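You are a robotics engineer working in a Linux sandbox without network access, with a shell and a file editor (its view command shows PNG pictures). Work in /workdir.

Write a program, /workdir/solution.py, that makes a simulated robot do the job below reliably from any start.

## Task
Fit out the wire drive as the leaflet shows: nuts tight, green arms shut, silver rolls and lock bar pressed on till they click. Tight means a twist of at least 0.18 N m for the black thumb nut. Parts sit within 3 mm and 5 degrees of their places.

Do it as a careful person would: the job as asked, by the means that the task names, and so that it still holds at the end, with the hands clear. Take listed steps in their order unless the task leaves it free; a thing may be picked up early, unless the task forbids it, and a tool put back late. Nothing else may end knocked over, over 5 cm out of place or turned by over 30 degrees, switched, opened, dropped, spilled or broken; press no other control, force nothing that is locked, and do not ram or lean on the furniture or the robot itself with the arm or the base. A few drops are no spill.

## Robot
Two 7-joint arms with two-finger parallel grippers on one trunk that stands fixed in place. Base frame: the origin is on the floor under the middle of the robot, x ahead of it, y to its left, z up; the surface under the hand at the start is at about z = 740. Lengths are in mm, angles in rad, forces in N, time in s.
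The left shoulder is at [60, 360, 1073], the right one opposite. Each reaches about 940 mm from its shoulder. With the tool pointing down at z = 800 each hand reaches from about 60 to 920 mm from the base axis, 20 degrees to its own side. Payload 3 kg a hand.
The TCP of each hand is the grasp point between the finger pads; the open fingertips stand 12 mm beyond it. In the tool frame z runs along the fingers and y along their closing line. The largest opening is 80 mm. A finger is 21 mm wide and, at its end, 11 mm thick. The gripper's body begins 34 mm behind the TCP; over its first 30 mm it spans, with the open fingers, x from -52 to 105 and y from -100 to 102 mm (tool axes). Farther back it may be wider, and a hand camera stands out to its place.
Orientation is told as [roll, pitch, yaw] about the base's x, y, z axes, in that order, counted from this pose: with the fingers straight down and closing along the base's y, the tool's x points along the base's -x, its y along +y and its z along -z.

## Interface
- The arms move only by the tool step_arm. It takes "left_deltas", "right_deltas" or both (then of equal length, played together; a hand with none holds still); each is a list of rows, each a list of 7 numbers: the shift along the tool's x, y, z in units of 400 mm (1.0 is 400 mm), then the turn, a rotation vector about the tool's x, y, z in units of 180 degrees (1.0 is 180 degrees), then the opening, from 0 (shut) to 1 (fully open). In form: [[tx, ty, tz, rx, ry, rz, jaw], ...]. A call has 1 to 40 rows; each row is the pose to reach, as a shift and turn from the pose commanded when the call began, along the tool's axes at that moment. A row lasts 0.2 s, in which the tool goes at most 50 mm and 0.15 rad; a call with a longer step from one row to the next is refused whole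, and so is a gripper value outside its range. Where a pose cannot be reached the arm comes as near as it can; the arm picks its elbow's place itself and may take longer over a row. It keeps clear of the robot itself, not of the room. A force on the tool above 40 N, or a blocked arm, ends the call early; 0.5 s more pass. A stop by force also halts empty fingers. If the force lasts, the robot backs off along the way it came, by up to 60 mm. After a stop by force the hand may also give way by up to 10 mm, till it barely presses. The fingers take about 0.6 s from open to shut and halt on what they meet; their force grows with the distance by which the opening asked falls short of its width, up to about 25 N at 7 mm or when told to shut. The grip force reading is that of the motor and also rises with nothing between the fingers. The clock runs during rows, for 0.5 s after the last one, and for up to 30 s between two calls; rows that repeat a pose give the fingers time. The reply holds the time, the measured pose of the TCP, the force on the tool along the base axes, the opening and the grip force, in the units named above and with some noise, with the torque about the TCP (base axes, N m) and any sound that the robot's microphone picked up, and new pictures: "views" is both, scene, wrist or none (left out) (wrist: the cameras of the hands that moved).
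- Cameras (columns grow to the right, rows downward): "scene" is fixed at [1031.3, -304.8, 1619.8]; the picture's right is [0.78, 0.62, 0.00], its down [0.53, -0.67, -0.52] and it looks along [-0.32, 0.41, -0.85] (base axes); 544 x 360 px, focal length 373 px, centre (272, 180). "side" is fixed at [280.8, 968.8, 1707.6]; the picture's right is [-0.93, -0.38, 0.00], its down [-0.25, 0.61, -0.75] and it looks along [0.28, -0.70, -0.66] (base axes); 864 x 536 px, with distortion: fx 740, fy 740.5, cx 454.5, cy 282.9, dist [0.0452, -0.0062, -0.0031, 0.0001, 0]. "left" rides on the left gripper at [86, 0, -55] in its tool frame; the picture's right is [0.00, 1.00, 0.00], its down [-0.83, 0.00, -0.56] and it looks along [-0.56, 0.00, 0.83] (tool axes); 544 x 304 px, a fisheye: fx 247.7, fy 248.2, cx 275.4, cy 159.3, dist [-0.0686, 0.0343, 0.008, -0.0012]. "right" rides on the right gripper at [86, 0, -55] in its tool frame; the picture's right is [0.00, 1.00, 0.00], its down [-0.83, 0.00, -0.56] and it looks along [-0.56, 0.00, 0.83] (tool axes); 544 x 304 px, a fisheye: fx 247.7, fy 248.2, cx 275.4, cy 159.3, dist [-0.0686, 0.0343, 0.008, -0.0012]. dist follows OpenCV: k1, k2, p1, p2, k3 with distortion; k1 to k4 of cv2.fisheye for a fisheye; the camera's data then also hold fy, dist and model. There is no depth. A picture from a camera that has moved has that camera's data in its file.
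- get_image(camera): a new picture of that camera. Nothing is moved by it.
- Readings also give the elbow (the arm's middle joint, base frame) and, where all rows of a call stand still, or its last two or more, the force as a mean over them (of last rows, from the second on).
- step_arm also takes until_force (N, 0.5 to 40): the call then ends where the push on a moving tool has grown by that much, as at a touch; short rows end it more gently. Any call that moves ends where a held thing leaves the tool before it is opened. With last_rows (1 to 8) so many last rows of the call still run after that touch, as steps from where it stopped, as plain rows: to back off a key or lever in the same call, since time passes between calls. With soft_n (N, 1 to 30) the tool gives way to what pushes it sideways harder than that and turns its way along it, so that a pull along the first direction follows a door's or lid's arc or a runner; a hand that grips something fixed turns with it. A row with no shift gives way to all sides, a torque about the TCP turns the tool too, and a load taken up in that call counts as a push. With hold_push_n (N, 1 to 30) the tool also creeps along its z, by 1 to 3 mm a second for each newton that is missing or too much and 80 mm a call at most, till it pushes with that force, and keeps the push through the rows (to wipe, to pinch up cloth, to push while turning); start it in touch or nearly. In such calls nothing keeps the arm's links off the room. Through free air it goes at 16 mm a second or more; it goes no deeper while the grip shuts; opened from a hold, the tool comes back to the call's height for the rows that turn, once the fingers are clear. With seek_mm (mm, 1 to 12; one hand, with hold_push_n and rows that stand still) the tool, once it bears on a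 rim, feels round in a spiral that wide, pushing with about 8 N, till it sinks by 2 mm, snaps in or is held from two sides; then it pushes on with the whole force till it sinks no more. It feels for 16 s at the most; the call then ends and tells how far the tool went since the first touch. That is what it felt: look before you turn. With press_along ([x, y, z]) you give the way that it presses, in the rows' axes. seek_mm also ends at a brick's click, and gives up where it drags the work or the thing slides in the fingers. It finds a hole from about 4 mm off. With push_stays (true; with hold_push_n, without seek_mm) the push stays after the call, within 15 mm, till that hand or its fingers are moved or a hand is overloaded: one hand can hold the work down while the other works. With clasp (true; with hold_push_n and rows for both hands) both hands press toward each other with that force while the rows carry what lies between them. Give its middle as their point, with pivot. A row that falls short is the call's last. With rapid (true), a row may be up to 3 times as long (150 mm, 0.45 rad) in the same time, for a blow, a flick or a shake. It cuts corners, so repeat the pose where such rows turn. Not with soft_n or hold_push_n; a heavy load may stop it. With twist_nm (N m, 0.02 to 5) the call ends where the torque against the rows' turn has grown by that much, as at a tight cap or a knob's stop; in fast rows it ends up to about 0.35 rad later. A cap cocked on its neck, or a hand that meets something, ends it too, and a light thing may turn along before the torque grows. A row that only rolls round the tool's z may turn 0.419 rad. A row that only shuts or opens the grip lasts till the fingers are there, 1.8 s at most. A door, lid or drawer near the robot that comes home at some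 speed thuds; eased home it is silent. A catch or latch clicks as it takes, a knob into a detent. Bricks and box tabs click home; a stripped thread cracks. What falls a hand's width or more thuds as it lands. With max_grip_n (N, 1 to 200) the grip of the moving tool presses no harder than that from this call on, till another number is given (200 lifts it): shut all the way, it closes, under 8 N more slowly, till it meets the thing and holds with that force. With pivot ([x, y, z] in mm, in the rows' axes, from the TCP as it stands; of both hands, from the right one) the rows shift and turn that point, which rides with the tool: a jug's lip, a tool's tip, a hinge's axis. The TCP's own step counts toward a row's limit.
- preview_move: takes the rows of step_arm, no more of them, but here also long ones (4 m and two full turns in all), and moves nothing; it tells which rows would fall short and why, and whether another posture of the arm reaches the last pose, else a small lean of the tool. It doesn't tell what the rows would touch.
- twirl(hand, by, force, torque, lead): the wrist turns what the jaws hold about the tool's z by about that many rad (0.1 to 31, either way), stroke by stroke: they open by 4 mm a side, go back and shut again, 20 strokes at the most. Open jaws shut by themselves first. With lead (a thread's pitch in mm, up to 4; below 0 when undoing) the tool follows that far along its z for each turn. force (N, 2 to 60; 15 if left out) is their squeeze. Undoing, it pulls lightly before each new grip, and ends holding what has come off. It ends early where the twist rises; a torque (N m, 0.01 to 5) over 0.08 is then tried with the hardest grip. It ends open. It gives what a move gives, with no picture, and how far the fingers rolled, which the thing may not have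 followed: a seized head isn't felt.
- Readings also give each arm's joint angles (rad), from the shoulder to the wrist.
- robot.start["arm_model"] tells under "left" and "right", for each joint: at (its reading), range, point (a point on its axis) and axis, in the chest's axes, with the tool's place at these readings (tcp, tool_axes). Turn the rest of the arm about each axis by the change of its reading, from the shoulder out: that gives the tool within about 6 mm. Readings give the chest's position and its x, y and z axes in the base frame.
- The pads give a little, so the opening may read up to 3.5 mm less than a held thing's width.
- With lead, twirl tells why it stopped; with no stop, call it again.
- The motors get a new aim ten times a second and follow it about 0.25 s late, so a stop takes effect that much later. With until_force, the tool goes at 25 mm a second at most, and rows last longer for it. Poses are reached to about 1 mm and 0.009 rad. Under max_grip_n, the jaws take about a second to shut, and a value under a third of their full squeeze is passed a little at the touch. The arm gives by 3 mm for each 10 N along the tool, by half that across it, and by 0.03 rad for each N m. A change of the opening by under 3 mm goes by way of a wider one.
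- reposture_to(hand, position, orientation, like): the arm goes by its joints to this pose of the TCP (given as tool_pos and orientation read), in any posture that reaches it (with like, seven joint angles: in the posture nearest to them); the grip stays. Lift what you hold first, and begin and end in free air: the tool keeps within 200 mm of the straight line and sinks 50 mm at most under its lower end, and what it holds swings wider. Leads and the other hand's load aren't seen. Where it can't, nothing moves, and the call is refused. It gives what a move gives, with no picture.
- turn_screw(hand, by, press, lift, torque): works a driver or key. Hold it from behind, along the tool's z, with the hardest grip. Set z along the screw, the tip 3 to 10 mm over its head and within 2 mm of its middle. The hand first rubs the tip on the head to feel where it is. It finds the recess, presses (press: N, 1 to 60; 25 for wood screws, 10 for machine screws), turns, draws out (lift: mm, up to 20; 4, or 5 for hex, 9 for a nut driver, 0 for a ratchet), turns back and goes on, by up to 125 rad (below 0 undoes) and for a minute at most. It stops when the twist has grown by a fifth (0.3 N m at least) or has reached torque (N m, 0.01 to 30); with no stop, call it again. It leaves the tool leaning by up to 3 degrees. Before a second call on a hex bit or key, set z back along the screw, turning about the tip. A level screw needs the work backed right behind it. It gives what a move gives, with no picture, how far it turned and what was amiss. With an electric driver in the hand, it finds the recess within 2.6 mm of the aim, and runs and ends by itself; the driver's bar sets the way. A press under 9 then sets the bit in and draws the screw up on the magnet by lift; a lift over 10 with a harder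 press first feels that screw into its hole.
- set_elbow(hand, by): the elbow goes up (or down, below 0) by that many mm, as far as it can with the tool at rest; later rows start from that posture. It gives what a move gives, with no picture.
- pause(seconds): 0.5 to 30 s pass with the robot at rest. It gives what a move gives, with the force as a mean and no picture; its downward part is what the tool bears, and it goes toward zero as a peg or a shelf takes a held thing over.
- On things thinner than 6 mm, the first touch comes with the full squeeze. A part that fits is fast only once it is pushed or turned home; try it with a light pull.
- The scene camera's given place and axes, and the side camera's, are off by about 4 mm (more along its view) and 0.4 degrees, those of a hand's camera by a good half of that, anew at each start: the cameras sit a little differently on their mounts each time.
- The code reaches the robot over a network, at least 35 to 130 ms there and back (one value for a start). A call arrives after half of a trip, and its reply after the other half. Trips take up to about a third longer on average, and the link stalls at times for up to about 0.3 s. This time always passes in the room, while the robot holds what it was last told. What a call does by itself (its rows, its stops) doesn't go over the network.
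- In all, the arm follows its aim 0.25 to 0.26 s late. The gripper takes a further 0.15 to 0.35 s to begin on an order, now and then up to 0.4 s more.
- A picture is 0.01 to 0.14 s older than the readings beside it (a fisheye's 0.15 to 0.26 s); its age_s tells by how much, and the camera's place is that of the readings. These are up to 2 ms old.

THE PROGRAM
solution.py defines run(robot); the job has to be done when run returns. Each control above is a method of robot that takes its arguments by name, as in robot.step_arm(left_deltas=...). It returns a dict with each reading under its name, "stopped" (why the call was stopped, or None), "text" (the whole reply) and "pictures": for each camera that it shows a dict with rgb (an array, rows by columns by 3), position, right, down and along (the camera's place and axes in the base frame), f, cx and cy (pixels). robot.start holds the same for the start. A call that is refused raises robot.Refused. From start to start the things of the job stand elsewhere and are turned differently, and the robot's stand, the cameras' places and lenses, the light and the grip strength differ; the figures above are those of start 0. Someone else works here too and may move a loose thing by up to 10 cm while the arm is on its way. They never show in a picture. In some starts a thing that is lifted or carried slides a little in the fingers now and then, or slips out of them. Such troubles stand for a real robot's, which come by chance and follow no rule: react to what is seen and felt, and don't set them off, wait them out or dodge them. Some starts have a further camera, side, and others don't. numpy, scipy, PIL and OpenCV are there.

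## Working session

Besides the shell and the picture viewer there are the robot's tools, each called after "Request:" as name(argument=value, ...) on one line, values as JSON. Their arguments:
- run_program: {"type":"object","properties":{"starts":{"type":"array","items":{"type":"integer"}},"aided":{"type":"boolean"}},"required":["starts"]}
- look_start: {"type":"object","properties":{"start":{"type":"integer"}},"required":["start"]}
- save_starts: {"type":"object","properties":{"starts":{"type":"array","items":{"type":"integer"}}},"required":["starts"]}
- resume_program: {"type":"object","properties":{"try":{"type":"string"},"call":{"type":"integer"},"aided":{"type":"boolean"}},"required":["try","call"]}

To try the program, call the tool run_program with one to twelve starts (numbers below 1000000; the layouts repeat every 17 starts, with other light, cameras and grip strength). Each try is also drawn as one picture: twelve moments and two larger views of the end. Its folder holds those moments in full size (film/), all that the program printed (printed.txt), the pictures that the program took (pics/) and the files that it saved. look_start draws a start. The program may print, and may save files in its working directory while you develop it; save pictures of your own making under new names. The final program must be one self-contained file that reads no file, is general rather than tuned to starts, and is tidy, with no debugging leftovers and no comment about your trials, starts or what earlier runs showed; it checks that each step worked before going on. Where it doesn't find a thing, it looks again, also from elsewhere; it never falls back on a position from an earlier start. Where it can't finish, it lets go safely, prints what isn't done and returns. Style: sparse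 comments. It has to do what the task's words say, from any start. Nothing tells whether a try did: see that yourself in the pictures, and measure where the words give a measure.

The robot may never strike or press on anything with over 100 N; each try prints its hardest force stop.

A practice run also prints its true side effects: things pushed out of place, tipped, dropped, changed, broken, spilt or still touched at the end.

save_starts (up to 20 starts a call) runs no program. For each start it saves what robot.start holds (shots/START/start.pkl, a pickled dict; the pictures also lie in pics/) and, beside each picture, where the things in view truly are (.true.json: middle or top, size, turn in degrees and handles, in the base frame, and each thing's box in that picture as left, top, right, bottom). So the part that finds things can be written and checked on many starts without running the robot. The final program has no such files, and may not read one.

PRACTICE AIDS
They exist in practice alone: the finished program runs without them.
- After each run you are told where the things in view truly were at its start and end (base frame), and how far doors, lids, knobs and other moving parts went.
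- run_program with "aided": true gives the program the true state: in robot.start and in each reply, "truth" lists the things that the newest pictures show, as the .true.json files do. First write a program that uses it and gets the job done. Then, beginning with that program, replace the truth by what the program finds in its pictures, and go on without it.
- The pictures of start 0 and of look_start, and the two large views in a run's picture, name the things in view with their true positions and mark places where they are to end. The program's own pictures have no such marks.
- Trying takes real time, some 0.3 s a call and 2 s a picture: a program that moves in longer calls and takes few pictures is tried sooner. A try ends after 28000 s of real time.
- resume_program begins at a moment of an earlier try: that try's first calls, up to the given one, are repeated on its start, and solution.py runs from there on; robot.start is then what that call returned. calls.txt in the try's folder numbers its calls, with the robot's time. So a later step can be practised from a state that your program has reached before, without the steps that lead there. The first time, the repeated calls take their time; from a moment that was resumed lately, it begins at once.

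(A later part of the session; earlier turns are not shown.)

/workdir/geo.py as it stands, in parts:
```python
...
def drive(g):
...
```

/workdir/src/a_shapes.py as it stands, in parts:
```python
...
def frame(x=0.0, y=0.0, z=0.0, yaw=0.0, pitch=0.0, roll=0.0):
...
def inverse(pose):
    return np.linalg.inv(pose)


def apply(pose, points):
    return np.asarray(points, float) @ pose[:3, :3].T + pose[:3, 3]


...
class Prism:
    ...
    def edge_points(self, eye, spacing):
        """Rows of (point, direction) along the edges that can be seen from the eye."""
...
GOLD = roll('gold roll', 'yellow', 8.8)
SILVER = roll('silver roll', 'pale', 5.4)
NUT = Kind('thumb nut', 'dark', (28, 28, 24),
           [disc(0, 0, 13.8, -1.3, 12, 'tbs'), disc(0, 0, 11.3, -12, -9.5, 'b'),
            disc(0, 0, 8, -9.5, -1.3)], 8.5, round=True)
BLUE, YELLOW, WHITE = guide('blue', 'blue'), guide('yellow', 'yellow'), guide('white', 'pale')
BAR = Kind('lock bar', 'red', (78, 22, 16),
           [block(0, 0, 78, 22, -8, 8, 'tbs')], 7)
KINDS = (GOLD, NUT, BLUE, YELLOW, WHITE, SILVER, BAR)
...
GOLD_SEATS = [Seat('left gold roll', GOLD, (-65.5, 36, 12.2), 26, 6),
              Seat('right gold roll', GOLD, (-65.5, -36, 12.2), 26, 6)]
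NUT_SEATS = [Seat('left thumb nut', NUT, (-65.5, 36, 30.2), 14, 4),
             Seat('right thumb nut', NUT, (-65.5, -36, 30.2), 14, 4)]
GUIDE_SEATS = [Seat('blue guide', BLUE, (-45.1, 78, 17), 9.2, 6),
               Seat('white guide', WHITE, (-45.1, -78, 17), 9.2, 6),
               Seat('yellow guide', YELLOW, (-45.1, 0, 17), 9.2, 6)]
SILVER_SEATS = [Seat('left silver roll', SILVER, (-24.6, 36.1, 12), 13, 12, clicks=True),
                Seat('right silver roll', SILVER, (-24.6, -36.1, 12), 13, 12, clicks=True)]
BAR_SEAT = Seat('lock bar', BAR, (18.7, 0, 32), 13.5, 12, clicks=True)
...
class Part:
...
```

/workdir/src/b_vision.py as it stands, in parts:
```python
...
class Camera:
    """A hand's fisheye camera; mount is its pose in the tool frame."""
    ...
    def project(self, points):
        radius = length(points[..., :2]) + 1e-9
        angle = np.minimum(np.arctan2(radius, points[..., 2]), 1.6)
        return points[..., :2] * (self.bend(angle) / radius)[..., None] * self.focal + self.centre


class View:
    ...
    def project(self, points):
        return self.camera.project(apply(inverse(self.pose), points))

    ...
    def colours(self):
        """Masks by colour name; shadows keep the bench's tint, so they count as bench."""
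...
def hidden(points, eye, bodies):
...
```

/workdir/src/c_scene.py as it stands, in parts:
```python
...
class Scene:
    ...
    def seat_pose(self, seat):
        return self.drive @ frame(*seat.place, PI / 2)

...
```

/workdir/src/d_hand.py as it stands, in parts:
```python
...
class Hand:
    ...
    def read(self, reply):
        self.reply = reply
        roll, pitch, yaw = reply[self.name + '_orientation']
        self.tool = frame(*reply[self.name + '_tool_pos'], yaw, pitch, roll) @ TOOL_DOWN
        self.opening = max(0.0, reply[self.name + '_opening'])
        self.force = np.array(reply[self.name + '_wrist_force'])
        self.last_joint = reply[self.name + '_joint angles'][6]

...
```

Request:
run_program(starts=[0], aided=true)

```text
start 0: the program ran to its end; ended at 377 s after 75 calls; force stops 0; side effects: none; picture: runs/015_start0/film.png
truly, at the start (base frame, mm): gold drive roll middle [670.0, 233.0, 746.0], turned -106.0 degrees; gold drive roll middle [651.0, 325.0, 746.0], turned -126.0 degrees; blue wire guide middle [817.0, 384.0, 757.0], turned -59.0 degrees; yellow wire guide middle [809.0, 328.0, 757.0], turned -64.0 degrees; white wire guide middle [745.0, 261.0, 757.0], turned -56.0 degrees; black thumb nut middle [633.0, 138.0, 752.0], turned -82.0 degrees; silver pressure roll middle [604.0, -101.0, 746.0], turned -110.0 degrees; black thumb nut middle [898.0, 238.0, 752.0], turned -95.0 degrees; silver pressure roll middle [640.0, -203.0, 746.0], turned -99.0 degrees; red lock bar middle [821.0, -116.0, 748.0], turned -112.0 degrees; right pressure arm middle [789.0, -12.0, 787.0], turned to 45.0 degrees (shut 0.0, open 45.0); left pressure arm middle [789.0, 112.0, 787.0], turned to 45.0 degrees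 (shut 0.0, open 45.0)
truly, at the end (base frame, mm): gold drive roll middle [695.0, 14.0, 792.0], turned -147.0 degrees; gold drive roll middle [695.0, 86.0, 792.0], turned -150.0 degrees; blue wire guide middle [817.0, 384.0, 757.0], turned -59.0 degrees; yellow wire guide middle [809.0, 328.0, 757.0], turned -64.0 degrees; white wire guide middle [745.0, 261.0, 757.0], turned -56.0 degrees; black thumb nut middle [694.0, 86.0, 810.0], turned -98.0 degrees; silver pressure roll middle [604.0, -101.0, 746.0], turned -110.0 degrees; black thumb nut middle [898.0, 238.0, 752.0], turned -95.0 degrees; silver pressure roll middle [640.0, -203.0, 746.0], turned -99.0 degrees; red lock bar middle [821.0, -116.0, 748.0], turned -112.0 degrees; right pressure arm middle [789.0, -12.0, 787.0], turned to 45.0 degrees (shut 0.0, open 45.0); left pressure arm middle [789.0, 112.0, 787.0], turned to 45.0 degrees (shut 0.0, open 45.0); leaflet middle [1028.0, -37.0, 873.0], turned -88.0 degrees
truly, parts that move: right pressure arm turns from 0 (shut) to 45 (open) degrees: 45 at the start, 45 to 45 on the way, 45 at the end; left pressure arm turns from 0 (shut) to 45 (open) degrees: 45 at the start, 45 to 45 on the way, 45 at the end
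ch>search>look_from>go>travel>move {'views': 'wrist'} p[531.1, 79.2, 941.6] o[0.0, 0.0, 0.0] j49.7 F[0.6, 0.9, 0.2]  
   SAW silver [ 604.6 -100.6] s0.90 e[0.6 0.4] | silver [ 640.7 -202.2] s0.88 e[0.7 0.8]
#68 354 l fit>fit>fetch>search>look_from>go>travel>move {'views': 'wrist'} p[628.7, 470.8, 940.5] o[0.0, 0.0, 0.0] j49.7 F[-0.2, -0.2, 0.4]  
   SAW yellow [534.3 493.2] s0.67 ? | yellow [811.1 327.3] s0.81 e[ 2.1 -0.7] 4d | white [745.4 261. ] s0.86 e[ 0.4 -0. ] 0d
#69 357 l fit>fit>fetch>search>look_from>go>travel>move {'views': 'wrist'} p[769.6, 471.0, 942.0] o[0.0, 0.0, 0.0] j49.7 F[0.5, -0.4, 0.1]  
   SAW yellow [810.4 327.2] s0.89 e[ 1.4 -0.8] 1d | blue [817.8 383.6] s0.88 e[ 0.8 -0.4] 1d | white [745.7 260.4] s0.77 e[ 0.7 -0.6] -0d
#70 361 r fit>fit>fetch>search>look_from>go>travel>move {'views': 'wrist'} p[632.0, -320.4, 940.7] o[0.0, 0.003, 0.007] j80.0 F[0.3, 0.7, 0.1]  
   SAW silver [ 603.8 -101. ] s0.92 e[-0.2  0. ] | silver [ 639.8 -203.4] s0.95 e[-0.2 -0.4]
#71 363 r fit>fit>fetch>search>look_from>go>travel>move {'views': 'wrist'} p[760.1, -320.8, 941.0] o[0.0, 0.003, 0.007] j80.0 F[-1.5, 0.1, 0.9]  
   SAW white [ 645.6 -203.2] s0.72 ? | lock [ 819.9 -115.1] s0.84 e[-1.1  0.9] 0d
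#72 368 l fit>fit>fetch>search>look_from>go>travel>move {'views': 'wrist'} p[640.5, 310.0, 931.8] o[0.004, 0.002, -1.56] j49.7 F[0.2, 0.5, 0.5]  
   SAW yellow [809.7 328.3] s0.90 e[0.7 0.3] 3d | blue [817.  384.7] s0.87 e[0.  0.7] 5d | white [744.9 261.3] s0.93 e[-0.1  0.3] 1d
#73 372 r fit>fit>fetch>search>look_from>go>travel>move {'views': 'wrist'} p[642.1, -209.2, 931.7] o[-0.005, 0.001, 1.571] j80.0 F[-0.5, -1.0, 0.5]  
   SAW silver [ 639.9 -203.7] s0.94 e[-0.1 -0.7] | silver [ 603.9 -101.4] s0.94 e[-0.1 -0.4] | lock [ 820.5 -115.7] s0.91 e[-0.5  0.3] -0d
#74 375 l fit>fit>fetch>search>look_from>go>travel>move {'views': 'wrist'} p[779.8, 309.1, 930.7] o[-0.001, 0.002, -1.569] j49.7 F[0.3, -0.5, 0.1]  
   SAW yellow [809.7 327.5] s0.95 e[ 0.7 -0.5] -1d | blue [817.3 383.9] s0.87 e[ 0.3 -0.1] -0d | white [745.1 261.1] s0.82 e[0.1 0.1] 0d
#75 377 r fit>fit>fetch>search>look_from>go>travel>move {'views': 'wrist'} p[781.2, -209.1, 930.6] o[0.002, 0.002, 1.578] j80.0 F[-0.4, 0.7, 0.3]  
   SAW silver [ 639.8 -204.1] s0.92 e[-0.2 -1.1] | silver [ 603.9 -102.2] s0.90 e[-0.1 -1.2] | lock [ 820.6 -116.1] s0.92 e[-0.4 -0.1] 1d
Not finished: no thumb nut was found
cpu 33 wall 257 pics 39
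.
.
.
.
.
.
.
.
.
.
.
.
.
.
.
.
.
.
.
.
.
.
.
.
.
.
.
.
.
.
.
.
.
.
.
.
.
.
.
.
```

```bash
cd /workdir && wc -l src/* && sed -e 's/>go>travel>move//; s/fit>fit>//' runs/015_start0/printed.txt | cut -c1-250 | head -100
```

```text
  239 src/a_shapes.py
  207 src/b_vision.py
  221 src/c_scene.py
  176 src/d_hand.py
  368 src/e_job.py
 1211 total
#1 3 r survey>find_drive>move  p[429.1, -519.6, 1008.8] o[0.0, 0.0, 0.0] j80.0 F[-0.3, 0.3, 0.3]  
#2 6 l survey>find_drive>move {'views': 'wrist'} p[641.6, 78.7, 1009.3] o[0.0, 0.0, 0.0] j80.0 F[0.3, -0.2, -0.5]  
   DRIVE [760.63, 45.93, 775.95] -0.0045 {1: 44.8, -1: 45.0} share 0.87 mount [85.8, -1.0, -53.8]
   SAW yellow [535.  -20.8] s0.67 ? | gold [651.9 320.8] s0.93 e[ 0.9 -4.2] | gold [670.5 228.5] s0.94 e[ 0.5 -4.5] | thumb [633.8 134.1] s0.83 e[ 0.8 -3.9] | silver [ 604.1 -104.6] s0.94 e[ 0.1 -3.6] | white [745.6 256.6] s0.87 e[ 0.6 -4.4] 3d
#3 12 l survey>find_drive>look_from {'views': 'wrist'} p[750.2, 46.3, 891.5] o[0.005, 0.002, 1.194] j80.0 F[0.6, 0.1, 0.3]  
#4 15 l survey>find_drive>look_from {'views': 'wrist'} p[710.2, 47.0, 906.0] o[-0.002, -0.353, -0.003] j80.0 F[-0.1, -0.8, 0.1]  
#5 18 l survey>find_drive>look_from {'views': 'wrist'} p[680.3, 46.2, 885.9] o[0.0, 0.342, -0.004] j80.0 F[-0.7, 0.0, -0.4]  
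#6 22 l survey>find_drive>look_from {'views': 'wrist'} p[740.8, 75.8, 880.6] o[-0.004, -0.002, -1.571] j80.0 F[-0.3, 0.6, -1.1]  
#7 25 l survey>find_drive>look_from {'views': 'wrist'} p[720.7, 56.1, 895.7] o[0.0, -0.203, -2.707] j80.0 F[0.1, -0.1, -1.0]  
   DRIVE [760.35, 50.19, 781.34] 0.0032 {1: 44.9, -1: 45.0} share 0.85 mount [87.34, 0.89, -58.67]
   SAW yellow [535.2 -45.4] s0.62 ? | gold [649.7 324.5] s0.93 e[-1.3 -0.5] | gold [669.  232.2] s0.94 e[-1.  -0.8] | thumb [632.8 137.3] s0.82 e[-0.2 -0.7] | silver [ 604.8 -101.1] s0.93 e[ 0.8 -0.1] | white [744.1 260.9] s0.85 e[-0.9 -0.1] 3d
   SAW thumb [633.1 137.1] s0.79 e[ 0.1 -0.9] | white [744.2 261.3] s0.84 e[-0.8  0.3] -2d
   SAW gold [669.1 233.1] s0.95 e[-0.9  0.1] | yellow [809.3 330.3] s0.93 e[0.3 2.3] -8d | white [744.5 262.5] s0.84 e[-0.5  1.5] -2d | lock [ 822.2 -115.2] s0.93 e[1.2 0.8] 1d
   SAW gold [650.4 324.7] s0.92 e[-0.6 -0.3] | gold [669.6 232.3] s0.95 e[-0.4 -0.7] | yellow [810.  329.3] s0.91 e[1.  1.3] 13d | silver [ 605.4 -100.3] s0.93 e[1.4 0.7] | silver [ 641.3 -201.5] s0.89 e[1.3 1.5] | white [744.9 261.7] s0.83 e[-0.1  0
   SAW thumb [633.1 136.9] s0.80 e[ 0.1 -1.1]
   SAW gold [669.  232.2] s0.95 e[-1.  -0.8] | silver [ 605.3 -100.7] s0.85 e[1.3 0.3] | silver [ 641.4 -202.9] s0.83 e[1.4 0.1] | lock [ 817.3 -125.7] s0.73 e[-3.7 -9.7] 1d
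#8 40 l survey>look_from {'views': 'wrist'} p[629.1, 299.8, 941.0] o[0.002, -0.002, -0.002] j80.0 F[0.3, 0.0, 0.5]  
   SAW gold [650.4 324.8] s0.95 e[-0.6 -0.2] | gold [669.6 232.5] s0.95 e[-0.4 -0.5] | yellow [809.9 327.7] s0.89 e[ 0.9 -0.3] -9d | thumb [633.5 137.7] s0.76 e[ 0.5 -0.3] | blue [818.7 384.1] s0.70 e[1.7 0.1] 31d | white [744.5 260.7] s0.85 e[-0.5 -
#9 43 l survey>look_from {'views': 'wrist'} p[769.2, 300.3, 940.6] o[-0.003, 0.0, 0.007] j80.0 F[0.2, 0.3, 0.0]  
   SAW yellow [810.1 328. ] s0.87 e[ 1.1 -0. ] -5d | blue [817.3 384.4] s0.91 e[0.3 0.4] -0d | white [676.8 241. ] s0.64 ? | white [745.1 260.8] s0.91 e[ 0.1 -0.2] 1d
#10 47 l survey>look_from>go>park>travel>move  p[429.7, 520.5, 1002.7] o[0.003, 0.0, 0.005] j80.0 F[0.8, 0.2, 0.6]  
#11 51 r survey>look_from {'views': 'wrist'} p[689.8, 9.9, 911.3] o[0.0, -0.002, 0.604] j80.0 F[-0.5, -0.3, 1.1]  
   DRIVE [760.35, 50.19, 781.34] 0.0032 {1: 45.1, -1: 45.2} share 0.87 mount [88.77, -0.85, -61.13]
#12 54 r survey>look_from {'views': 'wrist'} p[631.8, -151.2, 941.8] o[-0.002, 0.0, 0.007] j80.0 F[0.2, 0.4, 0.4]  
   SAW yellow [ 534.2 -229.3] s0.62 ? | yellow [ 534.1 -194.1] s0.75 ? | yellow [ 534.  -165.8] s0.70 ? | silver [ 603.3 -101.4] s0.94 e[-0.7 -0.4] | silver [ 639.4 -203.4] s0.92 e[-0.6 -0.4] | lock [ 818.8 -115.7] s0.92 e[-2.2  0.3] 0d
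#13 58 r survey>look_from {'views': 'wrist'} p[761.6, -150.0, 941.7] o[0.002, 0.0, 0.0] j80.0 F[0.2, 0.3, 0.0]  
   SAW lock [ 820.1 -115.6] s0.95 e[-0.9  0.4] 0d
== FIT left gold roll
#14 62 l fetch>look_from {'views': 'wrist'} p[650.7, 324.4, 821.3] o[0.002, 0.0, -0.869] j54.1 F[0.7, -1.2, -0.4]  
   SAW gold [650.7 324.9] s0.97 e[-0.3 -0.1] | yellow [812.  327.3] s0.93 e[ 3.  -0.7] 4d | blue [818.6 384.3] s0.93 e[1.6 0.3] 5d
#15 64 l fetch>pick>move  p[651.2, 324.9, 770.3] o[0.002, 0.0, -0.878] j54.1 F[-1.1, 0.3, -0.8]  
#16 65 l fetch>pick>move {'until_force': 6} p[650.8, 325.7, 755.9] o[0.002, 0.0, -0.878] j54.1 F[1.0, -0.6, -0.2]  
#17 67 l fetch>pick>set_jaw>stay {'views': 'wrist'} p[650.8, 325.6, 755.8] o[0.0, 0.0, -0.872] j38.5 F[-0.1, -0.1, -0.9]  
#18 71 r insert>go>park>travel>move  p[430.5, -520.9, 1002.2] o[0.002, -0.002, 0.0] j80.0 F[-0.4, 0.3, -0.5]  
#19 74 l insert {'views': 'wrist'} p[694.4, 86.1, 834.1] o[0.002, -0.001, -1.304] j38.5 F[-0.3, 0.1, -0.1]  
   HELD gold drive roll off(tool) [ 0.5 -0.4  1.6] tilt 0 
#20 78 l insert>move {'until_force': 4} p[694.5, 86.1, 801.8] o[0.002, 0.0, -1.304] j38.5 F[-0.1, 0.2, 0.1] stopped in row 14 (left hand): the force on the tool changed by as much as was asked; the commanded pose now l 
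#21 80 l insert>stay {'hold_push_n': 6} p[694.7, 86.1, 801.8] o[0.002, 0.0, -1.304] j38.5 F[-1.6, 1.1, 4.5]  
left gold roll depth [ 0.1 -0.3 -0.2] False
#22 82 l release>set_jaw>stay  p[694.6, 86.2, 799.5] o[-0.007, -0.004, -1.304] j46.3 F[0.0, -0.1, 0.7]  
#23 83 l release>rise>move  p[694.9, 86.0, 840.2] o[-0.005, 0.002, -1.305] j46.3 F[0.4, 1.0, 0.8]  
#24 84 l view>stay {'views': 'wrist'} p[694.9, 86.2, 840.2] o[-0.005, 0.002, -1.304] j46.3 F[-0.7, -0.8, 0.5]  
== FIT right gold roll
#25 88 l fetch>search>look_from {'views': 'wrist'} p[629.6, 299.1, 939.9] o[0.004, 0.002, -0.002] j46.3 F[0.6, -0.8, -0.2]  
   SAW gold [669.8 232.7] s0.95 e[-0.2 -0.3] | yellow [811.4 327.7] s0.78 e[ 2.4 -0.3] 22d | thumb [633.6 138.1] s0.73 e[0.6 0.1] | white [744.5 261.1] s0.88 e[-0.5  0.1] 1d
#26 91 l fetch>look_from {'views': 'wrist'} p[669.5, 234.0, 819.5] o[-0.003, 0.003, -0.869] j54.4 F[-0.9, 0.2, 0.2]  
   SAW gold [669.5 232.9] s0.98 e[-0.5 -0.1] | yellow [809.8 328.6] s0.89 e[0.8 0.6] -5d | thumb [633.4 137.9] s0.76 e[ 0.4 -0.1] | blue [816.9 384.8] s0.88 e[-0.1  0.8] -5d | white [744.7 261.3] s0.84 e[-0.3  0.3] 1d
#27 94 l fetch>pick>move  p[669.3, 233.7, 768.7] o[0.002, -0.004, -0.876] j54.4 F[-0.3, 0.2, 0.9]  
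#28 95 l fetch>pick>move {'until_force': 6} p[669.9, 232.2, 755.7] o[0.002, -0.004, -0.876] j54.4 F[0.6, -0.9, -0.2]  
#29 97 l fetch>pick>set_jaw>stay {'views': 'wrist'} p[670.0, 232.3, 755.6] o[0.002, -0.004, -0.878] j38.6 F[0.3, 0.4, -0.5]  
#30 101 l insert {'views': 'wrist'} p[694.6, 13.0, 834.5] o[-0.005, 0.0, -1.561] j38.6 F[-0.9, 0.4, 0.4]  
   HELD gold drive roll off(tool) [ 0.3 -0.5  1.2] tilt 0 
#31 104 l insert>move {'until_force': 4} p[695.2, 13.1, 810.2] o[-0.004, 0.0, -1.569] j38.6 F[-0.8, 0.5, 0.0] stopped in row 12 (left hand): the force on the tool changed by as much as was asked; the commanded pose now l 
#32 105 l insert>stay {'hold_push_n': 4} p[695.2, 13.2, 805.1] o[0.004, 0.0, -1.571] j38.6 F[-5.7, 1.8, 0.0]  
#33 115 l insert>stay {'hold_push_n': 8, 'seek_mm': 4} p[694.0, 13.7, 801.5] o[0.012, -0.007, -1.58] j38.6 F[1.4, -1.1, 0.4] stopped in row 2 (left hand): it sank and bears again, or is held from two sides; the commanded pose is now th ['the left too
#34 116 l insert>stay {'hold_push_n': 6} p[694.3, 13.6, 801.3] o[0.003, -0.005, -1.579] j38.6 F[1.3, -0.2, 4.4]  
right gold roll depth [-0.7  0.4 -0.5] False
#35 118 l release>set_jaw>stay  p[693.6, 14.1, 798.2] o[-0.002, -0.01, -1.579] j46.6 F[0.6, 0.6, -0.1]  
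#36 119 l release>rise>move  p[694.1, 14.0, 838.1] o[-0.002, -0.01, -1.579] j46.6 F[0.0, 0.1, 0.0]  
#37 120 l view>stay {'views': 'wrist'} p[694.3, 14.1, 838.1] o[-0.002, -0.01, -1.579] j46.6 F[0.3, 0.2, 0.7]  
== FIT left thumb nut
#38 124 l fetch>look_from {'views': 'wrist'} p[633.0, 137.7, 826.8] o[0.002, -0.197, -0.005] j41.5 F[-1.5, 0.3, 0.9]  
   SAW thumb [632.8 137.8] s0.66 e[-0.2 -0.2]
#39 126 l fetch>pick>move  p[633.0, 138.3, 787.9] o[0.001, -0.198, 0.004] j41.5 F[-0.5, -0.2, -0.4]  
#40 128 l fetch>pick>move {'until_force': 6} p[632.8, 137.8, 762.2] o[0.001, -0.198, 0.004] j41.5 F[-0.4, -0.6, -0.3]  
#41 130 l fetch>pick>set_jaw>stay {'views': 'wrist'} p[632.8, 137.9, 762.2] o[0.001, -0.198, 0.004] j26.9 F[0.4, 0.1, -0.1]  
#42 132 l fetch>bring_closer  p[610.0, 134.4, 768.5] o[0.0, -0.197, -0.004] j26.9 F[-0.8, -0.3, 0.0]  
#43 133 l fetch>bring_closer>move {'until_force': 3} p[609.7, 134.6, 762.1] o[0.0, -0.197, -0.004] j26.9 F[-0.5, -0.1, 0.1] stopped in row 5 (left hand): the force on the tool changed by as much as was asked; the commanded pose now li 
#44 135 l fetch>bring_closer>release>set_jaw>stay  p[610.2, 134.5, 762.2] o[0.005, -0.204, -0.005] j36.9 F[-0.4, 0.4, 0.7]  
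#45 136 l fetch>bring_closer>release>rise>move  p[609.9, 136.8, 802.3] o[-0.001, -0.203, -0.003] j36.9 F[0.2, 0.0, -0.1]  
#46 139 l fetch>look_from {'views': 'wrist'} p[609.3, 134.1, 826.8] o[0.003, -0.005, -0.873] j41.8 F[0.3, 0.5, -0.7]  
   SAW thumb [610.1 134.8] s0.77 e[ 0.1 -0.2] | white [746.6 262.1] s0.65 e[1.6 1.1] -34d
#47 141 l fetch>pick>move  p[609.8, 134.1, 788.1] o[0.002, -0.003, -0.873] j41.8 F[0.5, -0.3, -0.4]  
#48 143 l fetch>pick>move {'until_force': 6} p[610.1, 134.3, 761.1] o[0.002, -0.002, -0.871] j41.8 F[-0.2, -0.2, 1.2]  
#49 145 l fetch>pick>set_jaw>stay {'views': 'wrist'} p[610.1, 134.4, 761.0] o[0.002, -0.002, -0.871] j26.8 F[-0.8, -0.3, 0.5]  
#50 148 l insert {'views': 'wrist'} p[695.0, 86.7, 840.0] o[0.002, 0.003, -0.786] j26.8 F[0.3, 0.3, -0.7]  
   HELD black thumb nut off(tool) [-0.2  0.2  1.3] tilt 0 
#51 150 l insert>move {'until_force': 4} p[694.8, 85.7, 825.2] o[0.002, 0.004, -0.777] j26.8 F[-1.0, -0.5, 0.2] stopped in row 7 (left hand): the force on the tool changed by as much as was asked; the commanded pose now li 
#52 151 l insert>stay {'hold_push_n': 4} p[694.8, 85.7, 825.2] o[0.002, 0.004, -0.777] j26.8 F[-2.1, -0.3, 4.2]  
left thumb nut depth [-0.2 -0.   0. ] False
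#53 216 l tighten {'by': 31, 'force': 15, 'torque': 0.27, 'lead': 1.0} p[694.3, 86.1, 822.5] o[-0.012, -0.004, 2.009] j42.1 F[-0.5, 0.3, 0.1]  ['fingers rolled: 19.199', 'strokes: 7']
#54 217 l tighten>move  p[694.2, 86.0, 822.9] o[0.004, 0.0, 2.009] j42.1 F[0.0, -0.2, 0.2]  
#55 279 l tighten {'by': 31, 'force': 15, 'torque': 0.27, 'lead': 1.0} p[694.5, 86.0, 821.6] o[-0.009, -0.007, 2.171] j42.3 F[-0.3, 0.9, 0.1]  ['fingers rolled: 15.533', 'strokes: 6']
#56 280 l tighten>move  p[694.6, 86.1, 821.7] o[-0.002, 0.002, 2.171] j42.3 F[-0.3, -0.5, 0.4]  
#57 322 l tighten {'by': 31, 'force': 15, 'torque': 0.27, 'lead': 1.0} p[694.9, 84.9, 821.3] o[0.0, -0.009, -1.159] j42.1 F[0.4, 0.0, 0.2] the twist at the wrist rose to the torque asked for ['fingers rolled: 3.211', 'strokes: 5', 'stopped: the twist
#58 324 l release>set_jaw>stay  p[694.9, 84.9, 821.3] o[0.0, -0.009, -1.159] j49.7 F[0.6, 0.4, -0.2]  
#59 325 l release>rise>move  p[695.4, 84.9, 861.1] o[0.0, -0.009, -1.159] j49.7 F[-0.9, -0.6, 0.3]  
#60 326 l view>stay {'views': 'wrist'} p[695.3, 84.8, 861.0] o[0.0, -0.009, -1.159] j49.7 F[-0.6, -0.3, -0.6]  
== FIT right thumb nut
#61 329 l fetch>search>look_from {'views': 'wrist'} p[629.4, 300.7, 941.1] o[0.004, 0.0, -0.002] j49.7 F[0.3, -0.2, 0.6]  
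   SAW yellow [810.5 327.8] s0.80 e[ 1.5 -0.2] 19d | white [744.2 261.2] s0.85 e[-0.8  0.2] 1d
#62 332 l fetch>search>look_from {'views': 'wrist'} p[770.5, 301.0, 940.8] o[-0.003, 0.0, -0.001] j49.7 F[0.2, -0.7, 0.6]  
   SAW yellow [809.6 327.9] s0.86 e[ 0.6 -0.1] -4d | blue [816.9 384.3] s0.91 e[-0.1  0.3] 0d | white [744.8 260.8] s0.90 e[-0.2 -0.2] 2d
#63 336 l fetch>search>look_from>go>park>travel>move  p[429.1, 519.8, 1002.2] o[-0.003, -0.002, -0.001] j49.7 F[-0.2, 0.1, 0.1]  
#64 339 r fetch>search>look_from {'views': 'wrist'} p[631.2, -151.4, 942.6] o[0.002, -0.002, 0.0] j80.0 F[-0.3, 1.1, 0.0]  
   SAW yellow [ 534.4 -190.9] s0.72 ? | yellow [ 534.5 -165.2] s0.68 ? | silver [ 604.1 -100.8] s0.94 e[0.1 0.2] | silver [ 640.2 -203.1] s0.94 e[ 0.2 -0.1] | lock [ 820.8 -115.2] s0.93 e[-0.2  0.8] 0d
#65 342 r fetch>search>look_from {'views': 'wrist'} p[761.4, -151.1, 942.9] o[0.002, 0.0, 0.0] j80.0 F[0.7, 0.4, 0.1]  
   SAW lock [ 820.2 -115.5] s0.94 e[-0.8  0.5] 0d
#66 346 r fetch>search>look_from>go>park>travel>move  p[430.1, -520.5, 1001.8] o[0.002, -0.002, 0.0] j80.0 F[0.4, 0.2, 1.0]  
#67 350 l fetch>search>look_from {'views': 'wrist'} p[531.1, 79.2, 941.6] o[0.0, 0.0, 0.0] j49.7 F[0.6, 0.9, 0.2]  
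```

```bash
cd /workdir && cat > rp.py <<'E'
import sys,pickle,json,glob,time
exec(''.join(open(f).read() for f in sorted(glob.glob('/workdir/src/*.py'))))
np.set_printoptions(precision=2,suppress=True,linewidth=200)
NAMES={'gold drive roll':GOLD,'black thumb nut':NUT,'blue wire guide':BLUE,'yellow wire guide':YELLOW,'white wire guide':WHITE,'silver pressure roll':SILVER,'red lock bar':BAR}
KN={k.name:k for k in KINDS}
SEATS={s.label:s for s in GOLD_SEATS+NUT_SEATS+GUIDE_SEATS+SILVER_SEATS+[BAR_SEAT]}
def rundir(r): return glob.glob(f'/workdir/runs/{int(r):03d}_*')[0]
class Run:
    def __init__(s,r):
        s.dir=rundir(r);s.log=pickle.load(open(s.dir+'/log.pkl','rb'));s.by={e['n']:e for e in s.log};s.cam={}
        for e in s.log:
            if e['hand'] not in s.cam: s.cam[e['hand']]=Camera(e['pic'],e['tool'])
            if e['tint'] is not None: s.cam[e['hand']].bench_tint=e['tint']
            s.cam[e['hand']].mount=e['mount']
    def view(s,n):
        e=s.by[n];return View(s.cam[e['hand']],e['pic']['rgb'],e['tool'],e['opening'])
    def scene(s,n):
        e=s.by[n];sc=Scene(740);sc.drive=s.log[-1]['drive'];sc.bench=sc.drive[2,3]-40;sc.arm_angles=dict(e['arms'])
        for l in e['fitted']: sc.fitted[SEATS[l]]=Part(SEATS[l].kind,sc.seat_pose(SEATS[l]))
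        return sc
def masks_img(view):
    m=view.colours();im=np.zeros(view.image.shape,np.uint8)
    for k,c in dict(bench=(90,130,170),red=(255,0,0),blue=(0,0,255),green=(0,200,0),yellow=(255,255,0),pale=(255,255,255),dark=(110,40,110)).items(): im[m[k]]=c
    return im
def overlay(view,bodies,z=3,gamma=.75,others=()):
    im=cv2.resize((255*(view.image/255)**gamma).astype(np.uint8),None,fx=z,fy=z,interpolation=cv2.INTER_CUBIC)
    for shapes,pose in bodies:
        for sh in shapes:
            if not sh.edges: continue
            P=apply(pose,sh.edge_points(apply(inverse(pose),view.eye),1.5)[:,:3])
            if not len(P): continue
            for u in (view.project(P[~hidden(P,view.eye,list(bodies)+list(others))])+.5)*z-.5: cv2.circle(im,tuple(int(a*16) for a in u),10,(255,0,255),-1,cv2.LINE_AA,4)
    return im
def crop(im,uv,h,z=1):
    u,v=(np.array(uv)*z).astype(int);h=h*z;im=cv2.copyMakeBorder(im,2*h,2*h,2*h,2*h,0);u=np.clip(u,-h,im.shape[1]-3*h);v=np.clip(v,-h,im.shape[0]-3*h)
    return im[v+h:v+3*h,u+h:u+3*h].copy()
def label(im,t): cv2.putText(im,str(t),(2,13),0,.45,(0,255,0),1);return im
def sheet(ims,cols,name='a'):
    ims=list(ims);ims+=[ims[0]*0]*(-len(ims)%cols)
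    cv2.imwrite(f'/workdir/v/{name}.png',np.ascontiguousarray(np.vstack([np.hstack(ims[i:i+cols]) for i in range(0,len(ims),cols)])[...,::-1]))
E
cat > t3.py <<'E'
from rp import *
r=Run(15);ims=[]
for n,P in [(9,(898,238,752)),(74,(898,238,752)),(72,(898,238,752)),(38,(633,138,752)),(46,(610,135,752)),(8,(633,138,752)),(12,(535,-194,757)),(9,(677,241,757))]:
    v=r.view(n);u=v.project(np.array(P,float))
    ims+=[label(crop(overlay(v,[(NUT.shapes,frame(*P))],4),u,40,4),n),crop(cv2.resize(masks_img(v),None,fx=4,fy=4,interpolation=0),u,40,4)]
sheet(ims,6)
E
python3 t3.py
```

```text
(no output)
```

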